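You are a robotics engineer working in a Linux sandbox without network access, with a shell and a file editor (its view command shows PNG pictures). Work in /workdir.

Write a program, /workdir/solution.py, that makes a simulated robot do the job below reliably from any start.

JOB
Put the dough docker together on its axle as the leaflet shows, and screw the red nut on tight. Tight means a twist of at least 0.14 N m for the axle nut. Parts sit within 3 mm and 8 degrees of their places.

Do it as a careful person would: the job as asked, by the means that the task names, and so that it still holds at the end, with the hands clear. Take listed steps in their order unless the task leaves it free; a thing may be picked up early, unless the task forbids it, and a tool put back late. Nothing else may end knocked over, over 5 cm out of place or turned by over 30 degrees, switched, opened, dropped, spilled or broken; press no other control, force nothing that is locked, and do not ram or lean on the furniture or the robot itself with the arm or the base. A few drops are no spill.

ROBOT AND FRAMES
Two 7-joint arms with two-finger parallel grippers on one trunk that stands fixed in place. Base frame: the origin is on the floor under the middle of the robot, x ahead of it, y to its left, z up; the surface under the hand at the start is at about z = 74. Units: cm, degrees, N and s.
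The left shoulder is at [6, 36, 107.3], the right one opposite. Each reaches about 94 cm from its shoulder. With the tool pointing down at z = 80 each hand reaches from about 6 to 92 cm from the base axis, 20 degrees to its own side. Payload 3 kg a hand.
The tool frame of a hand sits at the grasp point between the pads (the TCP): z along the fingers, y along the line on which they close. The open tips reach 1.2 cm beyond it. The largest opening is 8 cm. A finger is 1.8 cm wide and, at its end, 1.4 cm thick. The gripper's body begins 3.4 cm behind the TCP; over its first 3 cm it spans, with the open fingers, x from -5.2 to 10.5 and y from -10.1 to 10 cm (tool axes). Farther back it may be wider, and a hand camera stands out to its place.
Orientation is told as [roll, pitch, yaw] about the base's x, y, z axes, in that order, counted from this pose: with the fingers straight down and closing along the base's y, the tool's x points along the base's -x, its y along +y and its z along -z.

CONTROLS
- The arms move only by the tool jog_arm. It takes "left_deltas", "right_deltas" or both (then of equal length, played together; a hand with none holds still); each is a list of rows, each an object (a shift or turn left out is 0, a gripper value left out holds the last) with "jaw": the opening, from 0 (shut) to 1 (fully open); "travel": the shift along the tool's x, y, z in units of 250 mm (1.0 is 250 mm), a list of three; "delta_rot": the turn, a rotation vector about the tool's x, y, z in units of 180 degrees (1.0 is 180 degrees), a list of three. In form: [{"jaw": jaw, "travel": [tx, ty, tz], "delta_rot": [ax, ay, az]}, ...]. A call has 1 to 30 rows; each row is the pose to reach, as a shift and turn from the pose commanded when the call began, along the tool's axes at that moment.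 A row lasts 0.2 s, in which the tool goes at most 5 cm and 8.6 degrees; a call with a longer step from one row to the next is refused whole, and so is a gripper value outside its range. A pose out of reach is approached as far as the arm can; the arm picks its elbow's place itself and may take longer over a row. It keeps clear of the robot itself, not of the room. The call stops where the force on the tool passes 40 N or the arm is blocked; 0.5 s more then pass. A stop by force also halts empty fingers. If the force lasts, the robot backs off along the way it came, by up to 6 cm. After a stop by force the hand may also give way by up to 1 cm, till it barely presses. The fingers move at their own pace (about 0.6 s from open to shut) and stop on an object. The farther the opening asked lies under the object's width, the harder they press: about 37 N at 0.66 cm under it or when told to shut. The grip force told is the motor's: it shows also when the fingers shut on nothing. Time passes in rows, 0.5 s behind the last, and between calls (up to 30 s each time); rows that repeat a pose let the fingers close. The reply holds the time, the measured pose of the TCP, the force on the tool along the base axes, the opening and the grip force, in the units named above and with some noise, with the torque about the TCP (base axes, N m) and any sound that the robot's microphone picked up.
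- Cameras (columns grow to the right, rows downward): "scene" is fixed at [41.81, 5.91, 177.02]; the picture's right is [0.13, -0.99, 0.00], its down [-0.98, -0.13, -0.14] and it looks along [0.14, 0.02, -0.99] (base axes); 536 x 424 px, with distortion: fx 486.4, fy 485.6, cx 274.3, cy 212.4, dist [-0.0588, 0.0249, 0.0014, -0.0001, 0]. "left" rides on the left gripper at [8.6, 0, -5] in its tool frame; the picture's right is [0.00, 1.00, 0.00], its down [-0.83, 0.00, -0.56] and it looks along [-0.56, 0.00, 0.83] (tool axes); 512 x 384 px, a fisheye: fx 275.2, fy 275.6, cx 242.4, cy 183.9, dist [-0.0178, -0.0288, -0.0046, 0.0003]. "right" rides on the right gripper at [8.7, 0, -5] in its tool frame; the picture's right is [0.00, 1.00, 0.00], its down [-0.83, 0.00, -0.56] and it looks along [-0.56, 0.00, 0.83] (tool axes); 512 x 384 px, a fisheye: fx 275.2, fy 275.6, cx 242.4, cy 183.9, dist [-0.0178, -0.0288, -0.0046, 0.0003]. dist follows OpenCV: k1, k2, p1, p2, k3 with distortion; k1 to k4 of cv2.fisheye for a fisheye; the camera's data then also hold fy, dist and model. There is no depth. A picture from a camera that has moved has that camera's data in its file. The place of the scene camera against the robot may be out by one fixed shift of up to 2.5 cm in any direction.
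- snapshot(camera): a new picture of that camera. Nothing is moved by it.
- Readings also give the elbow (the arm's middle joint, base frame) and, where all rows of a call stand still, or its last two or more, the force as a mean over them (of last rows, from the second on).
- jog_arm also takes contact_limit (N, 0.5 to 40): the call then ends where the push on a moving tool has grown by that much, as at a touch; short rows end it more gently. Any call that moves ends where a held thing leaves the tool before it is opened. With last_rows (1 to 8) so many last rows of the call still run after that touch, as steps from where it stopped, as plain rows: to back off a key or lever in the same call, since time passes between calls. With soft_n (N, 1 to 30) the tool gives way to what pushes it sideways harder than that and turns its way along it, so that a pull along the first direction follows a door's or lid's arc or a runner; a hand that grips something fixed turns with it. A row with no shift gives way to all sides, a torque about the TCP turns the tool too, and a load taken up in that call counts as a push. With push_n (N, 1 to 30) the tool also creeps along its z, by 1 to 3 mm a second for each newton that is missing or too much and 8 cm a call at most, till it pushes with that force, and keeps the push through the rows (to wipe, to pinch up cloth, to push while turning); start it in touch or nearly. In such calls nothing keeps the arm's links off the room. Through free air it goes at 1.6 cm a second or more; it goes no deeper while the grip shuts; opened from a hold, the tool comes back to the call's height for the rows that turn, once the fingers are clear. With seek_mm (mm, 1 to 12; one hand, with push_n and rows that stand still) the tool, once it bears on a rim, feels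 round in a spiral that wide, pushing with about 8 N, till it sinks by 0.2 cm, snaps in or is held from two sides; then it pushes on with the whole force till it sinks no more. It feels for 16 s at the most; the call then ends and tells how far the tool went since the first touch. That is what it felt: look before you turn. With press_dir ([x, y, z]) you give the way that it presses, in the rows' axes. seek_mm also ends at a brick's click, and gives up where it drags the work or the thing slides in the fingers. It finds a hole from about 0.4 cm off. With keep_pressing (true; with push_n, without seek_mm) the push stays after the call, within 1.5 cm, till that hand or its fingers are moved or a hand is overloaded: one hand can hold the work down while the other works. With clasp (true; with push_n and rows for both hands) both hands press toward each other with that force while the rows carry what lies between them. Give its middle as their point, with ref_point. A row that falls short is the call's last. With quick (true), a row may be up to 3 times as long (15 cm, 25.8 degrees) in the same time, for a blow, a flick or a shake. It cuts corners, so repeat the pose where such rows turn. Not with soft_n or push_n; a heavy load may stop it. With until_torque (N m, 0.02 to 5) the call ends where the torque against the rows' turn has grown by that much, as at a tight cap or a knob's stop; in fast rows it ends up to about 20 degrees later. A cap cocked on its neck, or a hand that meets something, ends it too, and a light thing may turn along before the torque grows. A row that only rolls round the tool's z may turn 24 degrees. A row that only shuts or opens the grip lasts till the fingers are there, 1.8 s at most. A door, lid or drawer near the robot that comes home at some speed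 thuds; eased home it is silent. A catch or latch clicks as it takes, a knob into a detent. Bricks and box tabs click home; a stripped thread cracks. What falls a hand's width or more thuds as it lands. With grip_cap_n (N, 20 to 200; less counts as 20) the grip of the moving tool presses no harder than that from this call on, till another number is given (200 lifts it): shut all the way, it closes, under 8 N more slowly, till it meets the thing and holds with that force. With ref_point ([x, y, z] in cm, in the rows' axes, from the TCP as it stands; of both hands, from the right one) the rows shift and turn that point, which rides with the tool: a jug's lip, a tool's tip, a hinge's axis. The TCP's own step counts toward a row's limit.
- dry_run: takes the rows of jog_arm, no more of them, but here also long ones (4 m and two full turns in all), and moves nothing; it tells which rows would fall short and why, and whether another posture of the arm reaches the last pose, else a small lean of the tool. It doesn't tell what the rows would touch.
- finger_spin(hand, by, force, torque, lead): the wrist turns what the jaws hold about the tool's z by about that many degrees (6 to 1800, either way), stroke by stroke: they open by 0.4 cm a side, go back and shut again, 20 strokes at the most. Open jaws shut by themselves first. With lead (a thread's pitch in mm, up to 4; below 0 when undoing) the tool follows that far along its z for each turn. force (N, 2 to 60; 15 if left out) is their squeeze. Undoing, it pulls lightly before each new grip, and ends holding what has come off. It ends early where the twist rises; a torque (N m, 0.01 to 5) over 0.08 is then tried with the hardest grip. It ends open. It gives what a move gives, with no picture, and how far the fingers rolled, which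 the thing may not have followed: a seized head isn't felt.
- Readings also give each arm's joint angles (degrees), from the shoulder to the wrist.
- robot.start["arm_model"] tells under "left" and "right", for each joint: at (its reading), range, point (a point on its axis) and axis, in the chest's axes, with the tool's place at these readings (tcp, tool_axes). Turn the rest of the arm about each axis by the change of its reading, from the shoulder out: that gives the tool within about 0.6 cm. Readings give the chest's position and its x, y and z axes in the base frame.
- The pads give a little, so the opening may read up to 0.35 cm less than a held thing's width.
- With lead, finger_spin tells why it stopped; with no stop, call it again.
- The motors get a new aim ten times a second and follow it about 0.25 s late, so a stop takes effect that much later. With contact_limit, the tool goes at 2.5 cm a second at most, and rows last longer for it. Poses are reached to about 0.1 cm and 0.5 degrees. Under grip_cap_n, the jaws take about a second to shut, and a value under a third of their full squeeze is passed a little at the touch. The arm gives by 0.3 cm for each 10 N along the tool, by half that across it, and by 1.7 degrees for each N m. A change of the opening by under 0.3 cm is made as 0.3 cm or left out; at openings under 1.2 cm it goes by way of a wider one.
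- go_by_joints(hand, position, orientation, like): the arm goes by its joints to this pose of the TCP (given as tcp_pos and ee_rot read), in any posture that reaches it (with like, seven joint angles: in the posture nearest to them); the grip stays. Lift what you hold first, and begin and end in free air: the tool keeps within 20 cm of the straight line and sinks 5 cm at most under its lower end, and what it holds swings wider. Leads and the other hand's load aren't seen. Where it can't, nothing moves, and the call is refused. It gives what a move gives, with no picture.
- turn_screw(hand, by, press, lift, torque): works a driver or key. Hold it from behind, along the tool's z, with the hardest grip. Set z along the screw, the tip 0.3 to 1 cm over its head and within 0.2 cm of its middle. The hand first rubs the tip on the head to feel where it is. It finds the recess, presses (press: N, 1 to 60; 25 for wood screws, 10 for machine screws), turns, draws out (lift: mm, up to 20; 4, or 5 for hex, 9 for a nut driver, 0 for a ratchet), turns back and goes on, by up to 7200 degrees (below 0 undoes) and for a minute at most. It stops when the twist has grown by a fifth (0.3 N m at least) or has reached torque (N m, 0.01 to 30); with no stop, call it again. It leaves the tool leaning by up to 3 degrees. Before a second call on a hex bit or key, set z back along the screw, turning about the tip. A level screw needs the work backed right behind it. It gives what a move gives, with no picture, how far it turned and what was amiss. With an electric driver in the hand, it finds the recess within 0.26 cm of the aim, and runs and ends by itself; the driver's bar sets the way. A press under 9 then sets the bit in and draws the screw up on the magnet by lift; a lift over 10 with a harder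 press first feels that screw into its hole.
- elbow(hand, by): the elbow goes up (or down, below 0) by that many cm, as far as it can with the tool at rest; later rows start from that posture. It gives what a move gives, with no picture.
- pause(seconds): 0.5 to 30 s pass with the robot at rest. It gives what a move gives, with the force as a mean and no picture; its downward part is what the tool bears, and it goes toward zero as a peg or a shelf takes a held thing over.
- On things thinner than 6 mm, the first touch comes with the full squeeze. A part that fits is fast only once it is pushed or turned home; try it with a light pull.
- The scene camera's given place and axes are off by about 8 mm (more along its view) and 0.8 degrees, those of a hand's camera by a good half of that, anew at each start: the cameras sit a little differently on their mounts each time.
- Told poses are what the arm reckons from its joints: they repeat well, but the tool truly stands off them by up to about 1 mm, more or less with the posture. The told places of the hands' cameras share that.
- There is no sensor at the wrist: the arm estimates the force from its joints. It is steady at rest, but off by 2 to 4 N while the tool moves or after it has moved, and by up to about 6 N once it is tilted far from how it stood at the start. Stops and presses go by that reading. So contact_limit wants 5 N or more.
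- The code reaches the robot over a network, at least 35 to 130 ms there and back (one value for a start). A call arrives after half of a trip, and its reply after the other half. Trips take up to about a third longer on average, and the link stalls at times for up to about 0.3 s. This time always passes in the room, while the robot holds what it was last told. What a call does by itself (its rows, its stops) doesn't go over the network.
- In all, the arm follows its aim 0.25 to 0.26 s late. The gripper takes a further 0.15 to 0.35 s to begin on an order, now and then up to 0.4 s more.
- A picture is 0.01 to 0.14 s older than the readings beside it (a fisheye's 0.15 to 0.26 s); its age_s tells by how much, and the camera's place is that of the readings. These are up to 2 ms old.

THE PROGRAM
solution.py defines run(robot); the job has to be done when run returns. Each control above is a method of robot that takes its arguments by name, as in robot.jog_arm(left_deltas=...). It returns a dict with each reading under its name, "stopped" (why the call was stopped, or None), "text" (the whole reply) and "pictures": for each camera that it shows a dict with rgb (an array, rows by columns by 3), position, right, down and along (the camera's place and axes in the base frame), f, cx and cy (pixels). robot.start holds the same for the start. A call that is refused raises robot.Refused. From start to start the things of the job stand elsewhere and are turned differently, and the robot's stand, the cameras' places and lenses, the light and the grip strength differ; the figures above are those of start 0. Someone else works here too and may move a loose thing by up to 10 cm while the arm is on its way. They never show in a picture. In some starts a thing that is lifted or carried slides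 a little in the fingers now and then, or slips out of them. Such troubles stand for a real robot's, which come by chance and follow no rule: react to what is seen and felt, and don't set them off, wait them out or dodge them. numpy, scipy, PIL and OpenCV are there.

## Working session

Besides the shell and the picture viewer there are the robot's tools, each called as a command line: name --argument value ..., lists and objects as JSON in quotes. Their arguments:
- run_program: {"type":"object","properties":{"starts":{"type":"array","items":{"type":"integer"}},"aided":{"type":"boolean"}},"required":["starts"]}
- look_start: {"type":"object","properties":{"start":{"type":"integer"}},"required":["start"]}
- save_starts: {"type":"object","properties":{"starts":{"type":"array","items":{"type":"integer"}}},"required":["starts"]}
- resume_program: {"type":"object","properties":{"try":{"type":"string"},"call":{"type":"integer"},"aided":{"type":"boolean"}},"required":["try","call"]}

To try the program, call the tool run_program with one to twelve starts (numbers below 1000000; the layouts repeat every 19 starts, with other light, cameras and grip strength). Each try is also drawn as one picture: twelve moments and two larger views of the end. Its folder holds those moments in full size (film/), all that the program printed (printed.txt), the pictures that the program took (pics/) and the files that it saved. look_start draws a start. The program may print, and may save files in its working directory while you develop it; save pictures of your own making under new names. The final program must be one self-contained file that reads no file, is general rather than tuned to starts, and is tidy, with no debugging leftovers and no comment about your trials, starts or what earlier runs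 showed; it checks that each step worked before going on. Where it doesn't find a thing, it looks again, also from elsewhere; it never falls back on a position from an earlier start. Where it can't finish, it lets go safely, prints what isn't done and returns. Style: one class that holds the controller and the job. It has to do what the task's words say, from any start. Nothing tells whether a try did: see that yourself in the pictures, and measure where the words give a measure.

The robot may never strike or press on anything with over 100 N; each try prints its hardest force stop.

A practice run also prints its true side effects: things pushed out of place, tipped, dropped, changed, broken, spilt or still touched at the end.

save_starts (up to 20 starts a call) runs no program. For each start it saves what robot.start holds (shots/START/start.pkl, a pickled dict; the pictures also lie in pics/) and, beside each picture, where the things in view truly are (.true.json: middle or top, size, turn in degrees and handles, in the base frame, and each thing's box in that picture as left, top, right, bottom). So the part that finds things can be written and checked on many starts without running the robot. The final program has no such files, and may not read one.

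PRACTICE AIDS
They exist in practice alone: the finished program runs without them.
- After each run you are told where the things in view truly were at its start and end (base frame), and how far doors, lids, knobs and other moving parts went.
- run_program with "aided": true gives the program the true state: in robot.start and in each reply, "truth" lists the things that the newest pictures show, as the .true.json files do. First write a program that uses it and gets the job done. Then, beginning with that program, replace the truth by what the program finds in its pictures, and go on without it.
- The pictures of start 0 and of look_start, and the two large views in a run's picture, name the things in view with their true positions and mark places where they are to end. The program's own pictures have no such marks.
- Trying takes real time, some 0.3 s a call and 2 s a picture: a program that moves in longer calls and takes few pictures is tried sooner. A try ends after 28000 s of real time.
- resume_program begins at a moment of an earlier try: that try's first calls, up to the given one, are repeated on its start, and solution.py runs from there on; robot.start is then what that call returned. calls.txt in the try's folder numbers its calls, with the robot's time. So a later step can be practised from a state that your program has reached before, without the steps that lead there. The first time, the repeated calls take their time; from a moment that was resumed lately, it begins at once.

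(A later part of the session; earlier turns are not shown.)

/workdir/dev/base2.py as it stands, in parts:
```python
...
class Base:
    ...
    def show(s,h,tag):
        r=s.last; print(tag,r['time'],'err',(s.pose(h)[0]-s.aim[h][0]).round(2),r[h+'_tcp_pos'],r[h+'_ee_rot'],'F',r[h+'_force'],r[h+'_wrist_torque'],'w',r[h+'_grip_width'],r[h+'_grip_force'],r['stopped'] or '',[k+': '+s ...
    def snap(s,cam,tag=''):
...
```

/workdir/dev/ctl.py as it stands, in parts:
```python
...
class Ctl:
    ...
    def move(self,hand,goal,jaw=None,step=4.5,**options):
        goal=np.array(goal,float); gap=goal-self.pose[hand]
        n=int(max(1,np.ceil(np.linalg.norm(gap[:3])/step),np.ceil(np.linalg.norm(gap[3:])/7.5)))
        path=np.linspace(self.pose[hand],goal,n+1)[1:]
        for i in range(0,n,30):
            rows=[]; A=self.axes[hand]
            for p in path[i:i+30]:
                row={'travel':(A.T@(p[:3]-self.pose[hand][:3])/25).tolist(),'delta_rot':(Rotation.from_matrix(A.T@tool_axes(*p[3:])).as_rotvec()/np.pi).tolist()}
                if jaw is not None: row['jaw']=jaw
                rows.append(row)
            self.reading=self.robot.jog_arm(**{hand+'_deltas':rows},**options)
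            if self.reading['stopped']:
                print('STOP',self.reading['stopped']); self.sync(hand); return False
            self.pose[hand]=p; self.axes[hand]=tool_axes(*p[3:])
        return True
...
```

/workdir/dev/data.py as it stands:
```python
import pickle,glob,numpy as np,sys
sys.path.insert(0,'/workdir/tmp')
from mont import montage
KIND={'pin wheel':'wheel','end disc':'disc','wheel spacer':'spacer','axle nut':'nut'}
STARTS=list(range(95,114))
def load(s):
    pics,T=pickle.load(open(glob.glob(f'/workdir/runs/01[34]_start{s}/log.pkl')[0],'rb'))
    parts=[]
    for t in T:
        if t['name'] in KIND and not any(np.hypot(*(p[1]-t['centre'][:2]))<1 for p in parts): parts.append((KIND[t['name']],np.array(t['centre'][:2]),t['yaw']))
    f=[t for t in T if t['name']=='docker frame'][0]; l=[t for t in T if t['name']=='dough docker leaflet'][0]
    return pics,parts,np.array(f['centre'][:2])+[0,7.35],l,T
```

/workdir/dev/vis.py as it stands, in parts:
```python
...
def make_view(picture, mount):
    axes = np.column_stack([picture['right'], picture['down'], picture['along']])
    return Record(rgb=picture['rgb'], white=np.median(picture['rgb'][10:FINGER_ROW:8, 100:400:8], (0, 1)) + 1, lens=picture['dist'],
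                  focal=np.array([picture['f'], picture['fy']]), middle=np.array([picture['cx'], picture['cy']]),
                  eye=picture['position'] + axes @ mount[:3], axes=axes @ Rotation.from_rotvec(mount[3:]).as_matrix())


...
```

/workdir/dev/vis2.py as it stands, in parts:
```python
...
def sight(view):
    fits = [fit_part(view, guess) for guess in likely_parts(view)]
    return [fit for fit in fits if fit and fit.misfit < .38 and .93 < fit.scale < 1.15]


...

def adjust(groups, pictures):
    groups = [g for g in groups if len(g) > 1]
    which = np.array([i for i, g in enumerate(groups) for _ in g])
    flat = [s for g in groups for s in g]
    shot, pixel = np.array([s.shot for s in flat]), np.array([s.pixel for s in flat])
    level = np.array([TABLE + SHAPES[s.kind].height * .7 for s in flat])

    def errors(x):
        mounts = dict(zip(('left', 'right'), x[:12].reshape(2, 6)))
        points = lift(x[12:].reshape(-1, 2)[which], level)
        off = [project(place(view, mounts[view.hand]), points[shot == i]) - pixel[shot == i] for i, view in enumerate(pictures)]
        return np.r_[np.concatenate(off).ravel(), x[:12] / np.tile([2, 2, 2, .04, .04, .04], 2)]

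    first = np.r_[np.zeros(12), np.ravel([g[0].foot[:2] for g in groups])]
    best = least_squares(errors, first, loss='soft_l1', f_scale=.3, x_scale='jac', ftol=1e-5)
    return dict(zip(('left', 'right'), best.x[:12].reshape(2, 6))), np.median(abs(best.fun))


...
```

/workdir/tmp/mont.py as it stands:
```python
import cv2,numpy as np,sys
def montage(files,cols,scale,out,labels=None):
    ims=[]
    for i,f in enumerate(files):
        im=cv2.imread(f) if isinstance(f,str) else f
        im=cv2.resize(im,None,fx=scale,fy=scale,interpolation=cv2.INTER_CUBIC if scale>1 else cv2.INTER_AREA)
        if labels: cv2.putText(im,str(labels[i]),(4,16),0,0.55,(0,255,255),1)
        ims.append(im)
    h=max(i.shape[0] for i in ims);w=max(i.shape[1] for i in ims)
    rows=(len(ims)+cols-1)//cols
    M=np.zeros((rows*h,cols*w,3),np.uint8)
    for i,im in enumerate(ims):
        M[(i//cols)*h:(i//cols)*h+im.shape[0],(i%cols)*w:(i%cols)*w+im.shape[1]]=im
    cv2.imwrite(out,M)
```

View /workdir/tmp/a.png

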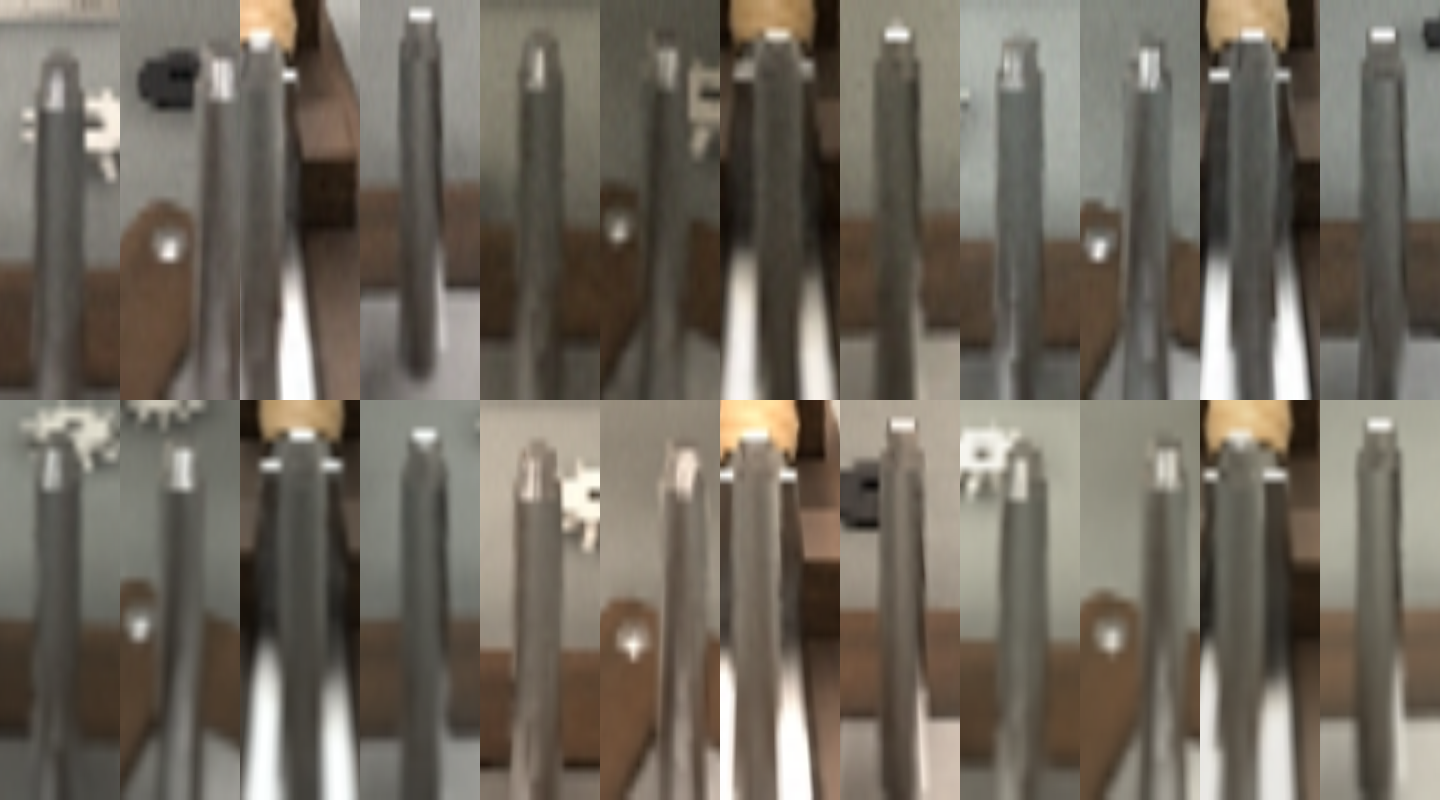

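```bash
cd /workdir/dev && cat > main.py <<'EOF'
"""Assembles the dough docker on its axle and screws the red nut on tight.

Lengths are in cm and in the base frame. A hand pose is (x, y, z, yaw, tilt): the tilt turns the
hand about the line on which its fingers close, camera side up.
"""
from types import SimpleNamespace as Record

import cv2
import numpy as np
from scipy import ndimage
from scipy.optimize import least_squares
from scipy.spatial.transform import Rotation

# The job
ORDER = ['disc'] + ['wheel', 'spacer'] * 4 + ['wheel', 'disc', 'nut']
SHAPES = {
    'disc': Record(radius=1.65, body=1.65, under=0.0, height=0.8, bore=0.45, width=3.25, channel=(1, 1, 1)),
    'wheel': Record(radius=2.5, body=1.48, under=0.0, height=1.2, bore=0.47, width=4.75, channel=(1, 1, 1)),
    'spacer': Record(radius=0.9, body=0.9, under=0.0, height=1.0, bore=0.45, width=1.75, channel=(-1, 1, 0)),
    'nut': Record(radius=1.35, body=1.35, under=0.55, height=1.7, bore=0.0, width=2.65, channel=(1, -1, 0)),
}
TABLE = 74.0
AXLE_FOOT, THREAD_FOOT, AXLE_TIP = TABLE + 2.55, TABLE + 14.1, TABLE + 15.4
AXLE_RADIUS = 0.39
THREAD_PITCH_MM = 1.0
TIGHT_TORQUE = 0.22
# Blocks of the stand and frame: from and to (along the handle, from the axle), half width, height.
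STAND_BLOCKS = [(-3.5, 16.6, 3.5, 2.2), (3.3, 5.2, 2.5, 6.2), (3.5, 16.1, 1.3, 9.6), (11.4, 13.9, 2.75, 9.3)]
LEAFLET_WIDTH, LEAFLET_DEPTH, LEAFLET_HEIGHT = 42.0, 19.3, 26.5

# The robot
SIDE = {'left': 1, 'right': -1}
UPPER_ARM, FOREARM, WRIST_OFFSET, WRIST_TO_TCP = 32.66, 39.27, 8.8, 20.7
PALM_DEPTH, TIP_LENGTH, TIP_HALF_WIDTH = 3.4, 1.2, 0.9
CAMERA_IN_TOOL = np.array([8.6, 0, -5])
FINGER_ROW = 245
# Poses for the left hand; the right hand takes their mirror images.
PARK = (38, 36, 105, 0, 0)
SURVEY = [(52, 22, 102, 0, 18), (68, 14, 102, 0, 12), (74, 24, 102, 0, -5), (68, 26, 102, -80, 15)]

# The map of the table
CELL = 0.2
CORNER = np.array([20.0, -65.0])
GRID = np.stack(np.mgrid[:475, :650], -1) * CELL + CORNER


def at_height(xy, z):
    z = np.broadcast_to(z, np.shape(xy)[:-1])
    return np.concatenate([xy, z[..., None]], -1)


def length(vectors):
    return np.linalg.norm(vectors, axis=-1)


def unit(vectors):
    return vectors / length(vectors)[..., None]


def heading(degrees):
    return np.stack([np.cos(np.radians(degrees)), np.sin(np.radians(degrees))], -1)


def lattice(*axes):
    return np.stack(np.meshgrid(*axes, indexing='ij'), -1).reshape(-1, len(axes)).astype(float)


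# ---------------------------------------------------------------- hand cameras

def make_view(hand, picture, mount):
    """A picture with its camera; mount is the camera's shift and turn from where it is told to be."""
    axes = np.column_stack([picture['right'], picture['down'], picture['along']])
    told = Record(hand=hand, rgb=picture['rgb'], lens=picture['dist'], told_eye=np.array(picture['position']),
                  told_axes=axes, focal=np.array([picture['f'], picture['fy']]),
                  middle=np.array([picture['cx'], picture['cy']]),
                  white=np.median(picture['rgb'][10:FINGER_ROW:8, 100:400:8], (0, 1)) + 1)
    return remount(told, mount)


def remount(view, mount):
    view.eye = view.told_eye + view.told_axes @ mount[:3]
    view.axes = view.told_axes @ Rotation.from_rotvec(mount[3:]).as_matrix()
    return view


def lens_stretch(view, angle):
    return np.polyval([*view.lens[::-1], 1], np.minimum(angle, 1.2) ** 2)


def project(view, points):
    local = (points - view.eye) @ view.axes
    off_axis = np.hypot(local[..., :1], local[..., 1:2]) + 1e-9
    angle = np.arctan2(off_axis, local[..., 2:])
    return view.middle + view.focal * local[..., :2] / off_axis * angle * lens_stretch(view, angle)


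def rays(view, pixels):
    flat = (pixels - view.middle) / view.focal
    angle = radius = np.hypot(flat[..., :1], flat[..., 1:]) + 1e-9
    for _ in range(6):
        angle = radius / lens_stretch(view, angle)
    return np.concatenate([flat / radius * np.sin(angle), np.cos(angle)], -1) @ view.axes.T


def in_frame(view, pixels, margin=1):
    return ((pixels > margin).all(-1) & (pixels[..., 1] < FINGER_ROW - margin)
            & (length(pixels - view.middle) < 245 - margin))


def tint_at(view, pixels):
    """Log colour at a 2D array of pixels, relative to the table's usual colour."""
    colour = cv2.remap(np.float32(view.rgb), np.float32(pixels), None, cv2.INTER_LINEAR)
    return np.log((colour + 8) / np.float32(view.white + 8))


def from_above(view, z):
    """The picture redrawn on GRID as if all things lay at height z, and where it is valid."""
    pixels = project(view, at_height(GRID, z))
    return tint_at(view, pixels), in_frame(view, pixels) & (length(GRID - view.eye[:2]) < 1.6 * (view.eye[2] - z))


# ---------------------------------------------------------------- finding the parts

def ring_mean(image, inner, outer, weight=np.ones_like):
    x, y = np.mgrid[-16:17, -16:17] * CELL
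    ring = np.clip(np.minimum(np.hypot(x, y) - inner, outer - np.hypot(x, y)) / CELL + .5, 0, 1)
    return cv2.filter2D(image, -1, np.float32(ring * weight(np.arctan2(y, x)) / ring.sum()))


def colour_cues(tint):
    """How much each colour looks like a spacer, the nut or an end disc, from 0 to 1."""
    redness = tint @ np.float32([1, -2, 1])
    darkness = -tint.mean(-1) - 1.5 * abs(tint[..., 0] - tint[..., 2]) - abs(redness)
    return {'spacer': np.clip(-redness / .5, 0, 1), 'nut': np.clip(redness / .6, 0, 1),
            'disc': np.clip(darkness / .35, 0, 1)}


def likely_parts(view):
    """Spots of a part's colour and size, and rings of twelve pins."""
    tint, valid = from_above(view, TABLE + .7)
    nearest = ndimage.distance_transform_edt(~valid[::2, ::2], return_distances=False, return_indices=True)
    table = cv2.medianBlur(np.uint8(np.clip(tint[::2, ::2][tuple(nearest)] * 80 + 160.5, 0, 255)), 35)
    tint = (tint - (cv2.resize(np.float32(table), valid.shape[::-1]) - 160) / 80) * valid[..., None]
    scores = {}
    for kind, cue in colour_cues(tint).items():
        shape = SHAPES[kind]
        scores[kind] = ring_mean(cue, shape.bore - .1, shape.body) - ring_mean(cue, shape.body + .4, shape.body + 1)
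    light = tint.mean(-1)
    pins = (ring_mean(light, 1.7, 2.4, lambda angle: np.cos(12 * angle))
            + 1j * ring_mean(light, 1.7, 2.4, lambda angle: np.sin(12 * angle)))
    variance = ring_mean(light ** 2, 1.7, 2.4) - ring_mean(light, 1.7, 2.4) ** 2
    scores['wheel'] = 1.8 * abs(pins) / np.sqrt(abs(variance) + .001)
    return [Record(kind=kind, foot=at_height(GRID[i, j], TABLE), spin=np.angle(pins[i, j]) / 12)
            for kind, score in scores.items()
            for i, j in np.argwhere(valid & (score > .55) & (score == ndimage.maximum_filter(score, 11)))]


def part_layers(shape, origin, slope, blur, spin, scale):
    """Soft masks of a part's surfaces for rays that pass origin + slope * height (x + iy, from its foot)."""
    def inside(depth):
        return .5 + .5 * np.tanh(depth / blur)

    top, bottom = origin + slope * (shape.height - .04), origin + slope * (shape.under + .04)
    share = (top.conj() * (top - bottom)).real / (abs(top - bottom) ** 2 + 1e-9)
    face = inside(shape.body * scale - abs(top))
    whole = inside(shape.body * scale - abs(top + (bottom - top) * np.clip(share, 0, 1)))
    ground = 1 - whole
    layers = [face, whole - face, ground, ground * origin.real, ground * origin.imag]
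    if sum(shape.channel):
        shadow = np.exp(-np.maximum(abs(origin) - shape.body, 0) / .6)
        layers.append(ground * shadow)
    if shape.bore:
        mouth = inside(shape.bore - abs(top))
        layers += [mouth, mouth * inside(shape.bore - abs(bottom))]
    if shape.radius > shape.body:
        level = origin + slope * shape.height / 2
        off_pin = abs(level) * abs((np.angle(level) - spin + np.pi / 12) % (np.pi / 6) - np.pi / 12)
        crown = inside(shape.radius - abs(level)) * inside(abs(level) - shape.body) * (1 - face)
        layers += [crown, crown * inside(.24 - .12 * (abs(level) - shape.body) - off_pin)]
    return np.column_stack(layers)


def fit_part(view, guess):
    """Matches the part's shape to the picture; None if it is not that part or not wholly in view."""
    shape = SHAPES[guess.kind]
    middle = guess.foot + [0, 0, shape.height / 2]
    pixel_size = length(middle - view.eye) / view.focal[0]
    span = int(1.3 * (shape.radius + .7) / pixel_size)
    steps = np.arange(-span, span + 1, 1 + span // 45)
    pixels = lattice(steps, steps) + project(view, middle).round()
    ray = rays(view, pixels)
    slope = (ray[:, 0] + 1j * ray[:, 1]) / ray[:, 2]
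    origin = complex(*(view.eye - guess.foot)[:2]) + slope * (guess.foot[2] - view.eye[2])
    passes = np.minimum(abs(origin + slope * shape.under), abs(origin + slope * shape.height))
    near = passes < shape.radius + .2 + 2 * pixel_size
    used = near & in_frame(view, pixels)
    if used.sum() < max(.9 * near.sum(), 30):
        return None
    seen = view.rgb[tuple(pixels[used, ::-1].astype(int).T)] @ (shape.channel / view.white)

    def errors(x):
        layers = part_layers(shape, origin[used] - complex(*x[:2]), slope[used], 1.4 * pixel_size,
                             guess.spin + x[2], 1 + x[3])
        shades = np.linalg.solve(layers.T @ layers + 1e-3 * np.eye(layers.shape[1]), layers.T @ seen)
        return np.r_[(layers @ shades - seen) / (seen.std() + 1e-6), x[2:]]

    best = least_squares(errors, np.zeros(4), method='lm', xtol=1e-2, ftol=1e-3, max_nfev=60)
    if best.fun.std() > .38 or not -.07 < best.x[3] < .15:
        return None
    foot = guess.foot + [*best.x[:2], 0]
    return Record(kind=guess.kind, foot=foot, spin=guess.spin + best.x[2], view=view,
                  pixel=project(view, foot + [0, 0, .7 * shape.height]))


def sightings(view):
    return [part for part in (fit_part(view, guess) for guess in likely_parts(view)) if part]


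def calibrate(seen, mount):
    """The camera mount with which all sightings of each part agree best. Moves the sightings to suit."""
    seen = sorted(seen, key=lambda part: length(part.foot - part.view.eye))
    for gate in (1.8, .5):
        groups = []
        for part in seen:
            same = [group for group in groups
                    if group[0].kind == part.kind and length(group[0].foot - part.foot) < gate]
            if same:
                same[0].append(part)
            else:
                groups.append([part])
        groups = [group for group in groups if len(group) > 1]
        if len(groups) < 3:
            break

        def errors(x):
            for view in {id(part.view): part.view for part in seen}.values():
                remount(view, x[:6])
            misses = [project(part.view, at_height(xy, TABLE + .7 * SHAPES[part.kind].height)) - part.pixel
                      for xy, group in zip(x[6:].reshape(-1, 2), groups) for part in group]
            return np.r_[np.ravel(misses), x[:3] / 2, x[3:6] / .04]

        first = np.r_[mount, np.ravel([group[0].foot[:2] for group in groups])]
        mount = least_squares(errors, first, loss='soft_l1', f_scale=.3, x_scale='jac', ftol=1e-4).x[:6]
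        for part in seen:
            ray, eye = rays(remount(part.view, mount), part.pixel), part.view.eye
            part.foot[:2] = (eye + ray * (TABLE + .7 * SHAPES[part.kind].height - eye[2]) / ray[2])[:2]
    return mount


# ---------------------------------------------------------------- finding the fixed things

def agreed_map(views, z, cue):
    """A map of cue(tint) at height z that most of the views bear out."""
    layers = []
    for view in views:
        tint, valid = from_above(view, z)
        layers.append(np.where(ndimage.binary_erosion(valid, iterations=4), cue(tint), np.inf))
    layers = np.sort(layers, 0)
    count = np.isfinite(layers).sum(0)
    return np.float32(np.where(count > 1, np.take_along_axis(layers, count[None] // 3, 0)[0], 0))


def best_box(image, size, margin, angles):
    """Score, middle and turn of the box (its size along y and x when unturned) that stands out most."""
    inner = np.round(np.array(size) / CELL / 2).astype(int) * 2 + 1
    outer = inner + 2 * round(margin / CELL)
    found = []
    for angle in angles:
        turn = cv2.getRotationMatrix2D((image.shape[1] / 2, image.shape[0] / 2), -float(angle), 1)
        turned = cv2.warpAffine(image, turn, image.shape[::-1])
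        inside, all_round = (cv2.boxFilter(turned, -1, box.tolist(), normalize=False) for box in (inner, outer))
        _, score, _, place = cv2.minMaxLoc(2 * inside - all_round)
        found.append((score / inner.prod(), (cv2.invertAffineTransform(turn) @ [*place, 1])[::-1] * CELL + CORNER, angle))
    return max(found, key=lambda box: box[0])


def find_stand(views):
    """The axle's rough place and the way the handle points, from the wooden base and handle."""
    def wood(tint):
        return np.clip((tint[..., 0] - tint[..., 2]) / .2, 0, 1)

    start, end, half_width, height = STAND_BLOCKS[0]
    base, size = agreed_map(views, TABLE + height, wood), (end - start, 2 * half_width)
    angle = best_box(base, size, 2, range(0, 180, 4))[2]
    score, middle, angle = best_box(base, size, 2, range(angle - 3, angle + 4))
    if score < .5:
        return None
    handle = agreed_map(views, TABLE + 8.5, lambda tint: wood(tint) * np.clip(1 + tint[..., 0] / .3, 0, 1))
    way = max((heading(angle + 90), heading(angle - 90)),
              key=lambda way: handle[length(GRID - middle - 5 * way) < 4].sum())
    return middle - way * (start + end) / 2, way


def find_leaflet(views, axle):
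    """The leaflet as a sloping solid, from the straight foot of its bright face behind the stand."""
    def brightens(tint):
        return np.clip((np.roll(tint, -3, 0) - np.roll(tint, 1, 0)).mean(-1) / .2, 0, 1)

    behind = (abs(GRID - axle - [22, 0]) < [13, 45]).all(-1)
    edges = agreed_map(views, TABLE + .5, brightens) * behind
    score, middle, angle = best_box(edges, (LEAFLET_WIDTH, .6), .4, range(-20, 21))
    if score < .2:
        return []
    return [solid(middle + heading(angle) * LEAFLET_DEPTH / 2, TABLE + LEAFLET_HEIGHT / 2 + .5, way=heading(angle),
                  half=(LEAFLET_DEPTH / 2, LEAFLET_WIDTH / 2 + .5), rise=LEAFLET_HEIGHT / LEAFLET_DEPTH)]


def find_clutter(views):
    """Map cells with an outline of anything that stands on the table."""
    def contrast(tint):
        return length(cv2.morphologyEx(tint, cv2.MORPH_GRADIENT, np.ones((4, 4))))

    return ndimage.binary_opening(agreed_map(views, TABLE + .8, contrast) > .4)


def find_axle(views, axle):
    """The place where the shaft's two side edges show best in all views."""
    offsets, heights = np.arange(-200, 201) / 100, np.linspace(THREAD_FOOT - 6, THREAD_FOOT - .3, 40)
    shifts = lattice(offsets[80:-80], offsets[80:-80])
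    for _ in range(2):
        score = 0
        for view in views:
            across = unit(axle - view.eye[:2])[::-1] * [-1, 1]
            strip = at_height(np.broadcast_to(axle + offsets[:, None] * across, (40, 401, 2)), heights[:, None])
            change = ndimage.gaussian_filter(tint_at(view, project(view, strip)), (1.5, 4, 0), order=(0, 1, 0))
            edge = np.sqrt(length(change)).mean(0)
            score += sum(np.interp(shifts @ across + side * AXLE_RADIUS, offsets, edge) for side in (-1, 1))
        axle = axle + shifts[score.argmax()]
    return axle


# ---------------------------------------------------------------- room for the hand

def solid(middle, top, radius=0.0, half=(0, 0), way=(1, 0), rise=0.0):
    """An upright rounded box that stands on the table; its top may rise along its way."""
    return Record(middle=np.array(middle[:2]), top=top, radius=radius, half=half, way=np.array(way), rise=rise)


def distance_to(solids, points):
    nearest = np.full(points.shape[:-1], np.inf)
    for box in solids:
        offset = points[..., :2] - box.middle
        along, across = offset @ box.way, offset @ [-box.way[1], box.way[0]]
        within = np.clip(along, -box.half[0], box.half[0])
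        beside = np.hypot(along - within, np.maximum(abs(across) - box.half[1], 0)) - box.radius
        above = (points[..., 2] - box.top - box.rise * within) / np.hypot(1, box.rise)
        nearest = np.minimum(nearest, np.hypot(np.maximum(beside, 0), np.maximum(above, 0)))
    return nearest


def tool_axes(yaw, tilt, roll=0.0):
    angles = np.stack(np.broadcast_arrays(roll, tilt, yaw), -1)
    return Rotation.from_euler('xyz', angles, degrees=True).as_matrix() * [-1, 1, -1]


def hand_outline(opening):
    """Points on the fingers, palm, cable plug, camera and flange, in the tool frame."""
    fingers = np.r_[lattice([-.9, 0, .9], opening / 2 + np.array([0, .7, 1.4]), [TIP_LENGTH, 0]),
                    lattice([-1.1, 1.1], opening / 2 + np.array([0, 1.3, 2.6]), [-1.8])]
    across = np.linspace(-10.4, 10.4, 22)
    camera = [(x, y, z) for x, z in [(3, -8), (4.5, -8), (6, -7.4), (7.5, -6), (9, -5), (10.3, -5.6), (11.2, -8)]
              for y in (-1.6, -.5, .5, 1.6)]
    flange = [at_height(radius * heading(np.arange(0, 360, 12)), z) for radius, z in [(4, -10.3), (5.3, -11.6), (5.3, -14)]]
    return np.concatenate([fingers, fingers * [1, -1, 1], lattice(np.linspace(-2, 2, 5), across, [-PALM_DEPTH]),
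                           lattice([-2.6, 2.6], across, [-8]), lattice([-3, -4.2, -5.4], [-1.2, 0, 1.2], [-4.5, -7]),
                           camera, *flange])


def arm_posture(shoulder, poses):
    """Spare reach, wrist bend, wrist roll and the middles of the wrist's housings for an elbow-up arm."""
    side, down = np.sign(shoulder[1]), tool_axes(poses[:, 3], poses[:, 4])[..., 2]
    head = poses[:, :3] - WRIST_TO_TCP * down
    back = shoulder - head
    wrist = head + WRIST_OFFSET * unit(back - down * (back * down).sum(-1, keepdims=True))
    span, out = length(wrist - shoulder), unit((wrist - shoulder) * [1, 1, 0])
    at_wrist = np.arccos(np.clip((FOREARM ** 2 + span ** 2 - UPPER_ARM ** 2) / (2 * FOREARM * span), -1, 1))
    pitch = np.arcsin((shoulder[2] - wrist[:, 2]) / span) + at_wrist
    bend = np.degrees(np.arctan2(-down[:, 2], (down * out).sum(-1)) - pitch)
    roll = side * (poses[:, 3] - np.degrees(np.arctan2(out[:, 1], out[:, 0])))
    inward = side * np.cross(out, [0, 0, 1])
    forearm = wrist + 10 * (np.sin(pitch)[:, None] * [0, 0, 1] - np.cos(pitch)[:, None] * out)
    housings = np.stack([head, wrist, wrist + 7 * inward, forearm + 6 * inward, forearm], 1)
    return UPPER_ARM + FOREARM - span, bend, roll, housings


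def mirrored(hand, pose):
    return np.array(pose, float) * [1, SIDE[hand], 1, SIDE[hand], 1]


def grip_height(kind, tilt):
    """Height of the TCP over a part's foot with which the fingertips just clear what it stands on."""
    tilt = np.radians(tilt)
    return .15 + .65 * SHAPES[kind].under + TIP_LENGTH * np.cos(tilt) + TIP_HALF_WIDTH * abs(np.sin(tilt))


def open_width(kind):
    return SHAPES[kind].width + 1.5


class DockerAssembly:
    """Moves the arms, keeps a map of the table and does the job."""

    def __init__(self, robot):
        self.robot = robot
        self.reading = robot.start
        self.pose, self.axes = {}, {}
        for hand in SIDE:
            self.take_pose_from_reading(hand)
        self.shoulder = {hand: np.add(robot.start['chest position'], robot.start['arm_model'][hand]['point'][0])
                         for hand in SIDE}
        self.mount = {hand: np.zeros(6) for hand in SIDE}
        self.axle = {}
        self.parts, self.fixed = [], []
        self.clutter = np.zeros(GRID.shape[:2], bool)
        self.stack = None
        self.done = 0

    # ------------------------------------------------------------ moving

    def take_pose_from_reading(self, hand):
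        x, y, z = self.reading[f'{hand}_tcp_pos']
        roll, tilt, yaw = self.reading[f'{hand}_ee_rot']
        wound = SIDE[hand] * self.reading[f'{hand}_joint angles'][6]
        self.pose[hand] = np.array([x, y, z, yaw + 360 * round((wound - yaw) / 360), tilt])
        self.axes[hand] = tool_axes(yaw, tilt, roll)

    def jog(self, hand, rows, **options):
        self.reading = self.robot.jog_arm(**{f'{hand}_deltas': rows}, **options)
        return not self.reading['stopped']

    def move(self, hand, goal, step=4.5, **options):
        """Goes straight to a pose; False if the hand was stopped or fell short."""
        gap = goal - self.pose[hand]
        count = int(np.ceil(max(length(gap[:3]) / step, length(gap[3:]) / 7.5, 1)))
        path = np.linspace(self.pose[hand], goal, count + 1)[1:]
        for poses in np.array_split(path, np.ceil(count / 30)):
            axes, start = self.axes[hand], self.pose[hand][:3]
            rows = [{'travel': ((pose[:3] - start) @ axes / 25).tolist(),
                     'delta_rot': (Rotation.from_matrix(axes.T @ tool_axes(*pose[3:])).as_rotvec() / np.pi).tolist()}
                    for pose in poses]
            went = self.jog(hand, rows, **options)
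            self.take_pose_from_reading(hand)
            miss = self.pose[hand] - poses[-1]
            if not went or length(miss[:3]) > 1 or length(miss[3:]) > 3:
                return False
            if length(miss[:3]) < .2 and length(miss[3:]) < .8:
                self.pose[hand], self.axes[hand] = poses[-1], tool_axes(*poses[-1, 3:])
        return True

    def move_to_height(self, hand, z, **options):
        return self.move(hand, np.r_[self.pose[hand][:2], z, self.pose[hand][3:]], **options)

    def lower(self, hand, z, limit=8):
        """Goes down gently to z or to a touch; returns how far above z it ends."""
        self.move_to_height(hand, z, step=.8, contact_limit=limit)
        return self.pose[hand][2] - z

    def set_fingers(self, hand, opening):
        self.jog(hand, [{'jaw': min(opening / 8, 1)}])
        if self.reading['stopped']:
            self.take_pose_from_reading(hand)

    def width(self, hand):
        return self.reading[f'{hand}_grip_width']

    def holds(self, hand, kind):
        return abs(self.width(hand) - SHAPES[kind].width) < .35

    def travel(self, hand, goal):
        """Goes to a pose over all that is in the way, and turns the hand where the arm has reach to spare."""
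        start, shoulder = self.pose[hand], self.shoulder[hand][:2]
        corners = [start, goal]
        if length(goal[3:] - start[3:]) > 10 and max(abs(start[4]), abs(goal[4])) > 2:
            far = max(corners, key=lambda pose: length(pose[:2] - shoulder))
            midway = (start + goal)[:2] / 2 - shoulder
            corners.insert(1, np.r_[shoulder + midway * min(1, 70 / length(midway)), far[2:]])
        path = np.concatenate([np.linspace(a, b, 30) for a, b in zip(corners, corners[1:])])
        for z in np.arange(max(start[2], goal[2]), 108, 2):
            path[:, 2] = z
            if self.clearance(hand, path, 8).min() > 1.8:
                break
        for pose in [np.r_[corner[:2], path[0, 2], corner[3:]] for corner in corners] + [goal]:
            if length(pose - self.pose[hand]) > .01 and not self.move(hand, pose):
                return False
        return True

    def park(self, hand):
        if length(self.pose[hand] - mirrored(hand, PARK)) > 2:
            self.travel(hand, mirrored(hand, PARK))

    def make_way_for(self, hand):
        for other in SIDE.keys() - {hand}:
            self.park(other)

    # ------------------------------------------------------------ looking

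    def look(self, hand):
        self.reading = self.robot.pause(seconds=.5)
        return make_view(hand, self.robot.snapshot(camera=hand)['pictures'][hand], self.mount[hand])

    def look_from(self, hand, poses):
        return [self.look(hand) for pose in poses if self.travel(hand, pose)]

    def survey(self):
        """Calibrates the cameras and finds the stand, the leaflet, the axle and the parts."""
        views, seen = [], []
        for shift in ([0] * 5, [-8, -6, 3, 20, 0]):
            for hand in SIDE:
                self.set_fingers(hand, 8)
                new = self.look_from(hand, [mirrored(hand, np.add(pose, shift)) for pose in SURVEY])
                self.park(hand)
                views += new
                seen += [part for view in new for part in sightings(view)]
                self.recalibrate(hand, views, seen)
            stand = find_stand(views)
            if stand:
                break
        else:
            raise RuntimeError('the stand with the axle was not found')
        axle, way = stand
        self.stack = solid(axle, AXLE_FOOT, SHAPES['wheel'].radius)
        leaflet = find_leaflet(views, axle)
        self.fixed = [solid(axle, AXLE_TIP, 2)] + leaflet

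        for hand in SIDE:
            over_axle = np.array([np.r_[axle, AXLE_TIP + 4, SIDE[hand] * yaw, 0] for yaw in (0, -45, -90, -180)])
            if arm_posture(self.shoulder[hand], over_axle)[0].min() > 2:
                self.make_way_for(hand)
                new = self.look_from(hand, over_axle)
                views += new
                seen += [part for view in new for part in sightings(view)]
                self.recalibrate(hand, views, seen)
                if len(new) == len(over_axle):
                    axle = self.axle[hand] = find_axle(new, axle)
        if not self.axle:
            raise RuntimeError('no hand can get over the axle')

        self.stack.middle = axle
        blocks = [solid(axle + way * (start + end) / 2, TABLE + height, half=((end - start) / 2, half_width), way=way)
                  for start, end, half_width, height in STAND_BLOCKS]
        self.fixed = [solid(axle, AXLE_TIP, AXLE_RADIUS), self.stack] + blocks + leaflet
        floor = at_height(GRID, TABLE)
        self.clutter = find_clutter(views) & (distance_to(blocks, floor) > 8) & (distance_to(leaflet, floor) > 3)
        for view in views:
            self.update_parts(view, [part for part in seen if part.view is view])

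    def recalibrate(self, hand, views, seen):
        self.mount[hand] = calibrate([part for part in seen if part.view.hand == hand], self.mount[hand])
        for view in views:
            remount(view, self.mount[view.hand])

    def hidden(self, eyes, points, margin):
        """Whether a fixed thing comes within margin of each line of sight."""
        sight_lines = np.linspace(points, eyes, 60)
        return distance_to(self.fixed, sight_lines).min(0) <= margin

    def update_parts(self, view, seen):
        """Enters what a picture shows in the map, and strikes out parts that are plainly gone."""
        seen = [part for part in seen if not self.hidden(view.eye, part.foot + [0, 0, .8], 0)]
        kept = []
        for old in self.parts:
            radius = SHAPES[old.kind].radius
            if any(length(new.foot - old.foot) < radius for new in seen):
                continue
            in_plain_view = (in_frame(view, project(view, old.foot), 300 * (radius + 1) / length(old.foot - view.eye))
                             and not self.hidden(view.eye, old.foot, radius))
            old.trust -= in_plain_view
            if old.trust >= 0:
                kept.append(old)
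        for new in seen:
            same = [old for old in self.parts if old.kind == new.kind and length(new.foot - old.foot) < 1]
            new.trust = 2 if same else 1
            self.clutter &= length(GRID - new.foot[:2]) > SHAPES[new.kind].radius + 2
        self.parts = kept + seen

    def look_for_parts(self, hand):
        view = self.look(hand)
        self.update_parts(view, sightings(view))
        return view

    def search(self, kind, attempt):
        """Looks over the table again, from other places each time, till a part of this kind shows."""
        axle = self.stack.middle
        for hand in sorted(SIDE, key=lambda hand: self.pose[hand][2]):
            self.make_way_for(hand)
            shift = np.array([(0, 0, 0, 0, 0), (-8, -8, -4, 30, 0), (-4, 6, -2, -60, 0)][attempt % 3])
            poses = [np.r_[axle - [4, 0], 100, SIDE[hand] * yaw, 15] for yaw in (0, -150) if hand in self.axle]
            for pose in poses + [mirrored(hand, pose + shift) for pose in SURVEY]:
                if self.travel(hand, pose):
                    view = self.look_for_parts(hand)
                    if any(part.kind == kind and part.view is view for part in self.parts):
                        return

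    # ------------------------------------------------------------ planning

    def obstacles(self, but=None):
        return self.fixed + [solid(part.foot, part.foot[2] + SHAPES[part.kind].height, SHAPES[part.kind].radius)
                             for part in self.parts if part is not but]

    def room_at(self, points, but=None):
        """Distance from points to the nearest thing; things that are not known are taken to be 7 cm high."""
        beside = cv2.distanceTransform(np.uint8(~self.clutter), cv2.DIST_L2, 5) * CELL
        cells = np.clip((points[..., :2] - CORNER) / CELL, 0, np.array(beside.shape) - 1).astype(int)
        to_clutter = np.hypot(beside[cells[..., 0], cells[..., 1]], np.maximum(points[..., 2] - TABLE - 7, 0))
        return np.minimum(to_clutter, distance_to(self.obstacles(but), points))

    def clearance(self, hand, poses, opening, but=None):
        points = poses[:, None, :3] + hand_outline(opening) @ tool_axes(poses[:, 3], poses[:, 4]).transpose(0, 2, 1)
        housings = arm_posture(self.shoulder[hand], poses)[3]
        return np.minimum(self.room_at(points, but).min(1), distance_to(self.fixed, housings).min(1) - 5.2)

    def pose_costs(self, hand, poses, opening, but=None):
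        """How awkward each pose at the table is; infinite where the arm can't take it."""
        spare, bend, roll, _ = arm_posture(self.shoulder[hand], poses)
        from_other_hand = length(poses[:, :2] - mirrored(hand, PARK)[:2] * [1, -1])
        usable = (spare > .25) & (bend > 5) & (-192 < roll) & (roll < 95) & (from_other_hand > 26)
        room = np.zeros(len(poses))
        if usable.any():
            room[usable] = self.clearance(hand, poses[usable], opening, but)
        way_there = poses - self.pose[hand]
        costs = (4 * np.maximum(1.6 - room, 0) ** 2 + 2 * np.maximum(1.3 - spare, 0) + np.maximum(25 - bend, 0) / 20
                 + abs(poses[:, 4]) / 20 + abs(roll + 10) / 400
                 + np.minimum(length(way_there[:, :2]) / 20 + length(way_there[:, 3:]) / 40, .5))
        return np.where(room > .25, costs, np.inf)

    def grasps(self, part, hand, upright):
        """The best way for a hand to grip a part: upright and centred, or else in any way."""
        wheel = part.kind == 'wheel'
        yaws = np.degrees(part.spin) % 30 + np.arange(-255, 256, 30) if wheel else np.arange(-240, 241, 15)
        if upright:
            choices = lattice(yaws, [0], [0])
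        else:
            choices = lattice(yaws, [-25, -15, 0, 8, 15, 22, 29, 36], [0, 1, 1.8] if wheel else [0, .5])
        yaw, tilt, short = choices.T
        to_middle = (.6 * SHAPES[part.kind].height - grip_height(part.kind, tilt)) * np.tan(np.radians(tilt))
        xy = part.foot[:2] + (short - to_middle)[:, None] * heading(yaw)
        poses = np.column_stack([xy, part.foot[2] + grip_height(part.kind, tilt), yaw, tilt])
        costs = self.pose_costs(hand, poses, open_width(part.kind), part) + 1.5 * short + (2 - part.trust) / 4
        eyes = poses[:, :3] + tool_axes(yaw, tilt) @ CAMERA_IN_TOOL + [0, 0, 8]
        costs += 5 * self.hidden(eyes, np.broadcast_to(part.foot, eyes.shape), .8 * SHAPES[part.kind].radius)
        direct = upright and hand in self.axle
        return Record(part=part, hand=hand, pose=poses[costs.argmin()], direct=direct, cost=costs.min() + 3 * (not direct))

    def plan(self, kind):
        options = []
        for upright in (True, False):
            options += [self.grasps(part, hand, upright) for part in self.parts if part.kind == kind for hand in SIDE]
            best = min(options, key=lambda grasp: grasp.cost, default=None)
            if best and best.cost < (4 if upright else np.inf):
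                return best
        return None

    # ------------------------------------------------------------ handling

    def pick(self, kind):
        """Grips a part of this kind and lifts it off the table; returns the grasp, or None if that failed."""
        view = None
        for _ in range(4):
            grasp = self.plan(kind)
            if not grasp:
                return None
            hand, pose = grasp.hand, grasp.pose
            off = pose - self.pose[hand]
            if grasp.part.view is view and view.hand == hand and length(off[:2]) < 1.5 and length(off[3:]) < 10:
                break
            self.make_way_for(hand)
            self.set_fingers(hand, open_width(kind))
            if not self.travel(hand, pose + [0, 0, 8, 0, 0]):
                return None
            view = self.look_for_parts(hand)
            self.parts = [part for part in self.parts if part is not grasp.part]
        else:
            return None
        if self.move(hand, pose + [0, 0, 6, 0, 0]) and self.lower(hand, pose[2]) < .3:
            self.set_fingers(hand, 0)
            if self.holds(hand, kind):
                self.parts = [part for part in self.parts if part is not grasp.part]
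                self.move_to_height(hand, pose[2] + 8)
                return grasp
            self.set_fingers(hand, open_width(kind))
        self.move_to_height(hand, pose[2] + 8)
        return None

    def set_down(self, grasp):
        """Puts the held part on a clear spot from which a hand can take it upright."""
        hand, kind = grasp.hand, grasp.part.kind
        spots = self.stack.middle + lattice(np.arange(-24, 9, 2), np.arange(-26, 27, 2))
        room = np.minimum(self.room_at(at_height(spots, TABLE)), 8)
        stretch = np.min([abs(length(spots - self.shoulder[other][:2]) - 62) for other in self.axle], 0)
        worth = room - np.maximum(stretch - 8, 0) - length(spots - self.pose[hand][:2]) / 25
        poses = np.array([np.r_[spot, grasp.pose[2], yaw, grasp.pose[4]]
                          for spot in spots[np.argsort(-worth)[:40]] for yaw in range(-210, 211, 30)])
        costs = self.pose_costs(hand, poses, open_width(kind)) - np.repeat(np.sort(worth)[::-1][:40], 15)
        pose = poses[costs.argmin()] if np.isfinite(costs.min()) else grasp.pose
        if self.travel(hand, pose + [0, 0, 8, 0, 0]):
            self.lower(hand, pose[2])
        self.set_fingers(hand, open_width(kind))
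        self.move_to_height(hand, pose[2] + 10)
        self.look_for_parts(hand)

    def seat_height(self):
        return AXLE_FOOT + sum(SHAPES[kind].height for kind in ORDER[:self.done])

    def over_axle(self, hand):
        return np.r_[self.axle[hand], AXLE_TIP + 4, 0, 0]

    def thread_on(self, hand, kind):
        """Lowers the held part onto the shaft and lets it go; False if it is still held."""
        held_at = grip_height(kind, 0)
        goal = max(self.seat_height() + held_at + .1, AXLE_TIP - PALM_DEPTH + .6)
        if self.lower(hand, goal, 15) > .4 and self.holds(hand, kind):
            self.jog(hand, [{}] * 6, push_n=8, seek_mm=5)
            self.take_pose_from_reading(hand)
            if self.pose[hand][2] < goal or self.lower(hand, goal, 15) < .4:
                self.move_to_height(hand, goal)
        if self.pose[hand][2] > goal + .4 and self.holds(hand, kind):
            self.move_to_height(hand, AXLE_TIP + 4)
            return False
        self.set_fingers(hand, open_width(kind))
        self.move_to_height(hand, AXLE_TIP + 4)
        return True

    def screw_on(self, hand):
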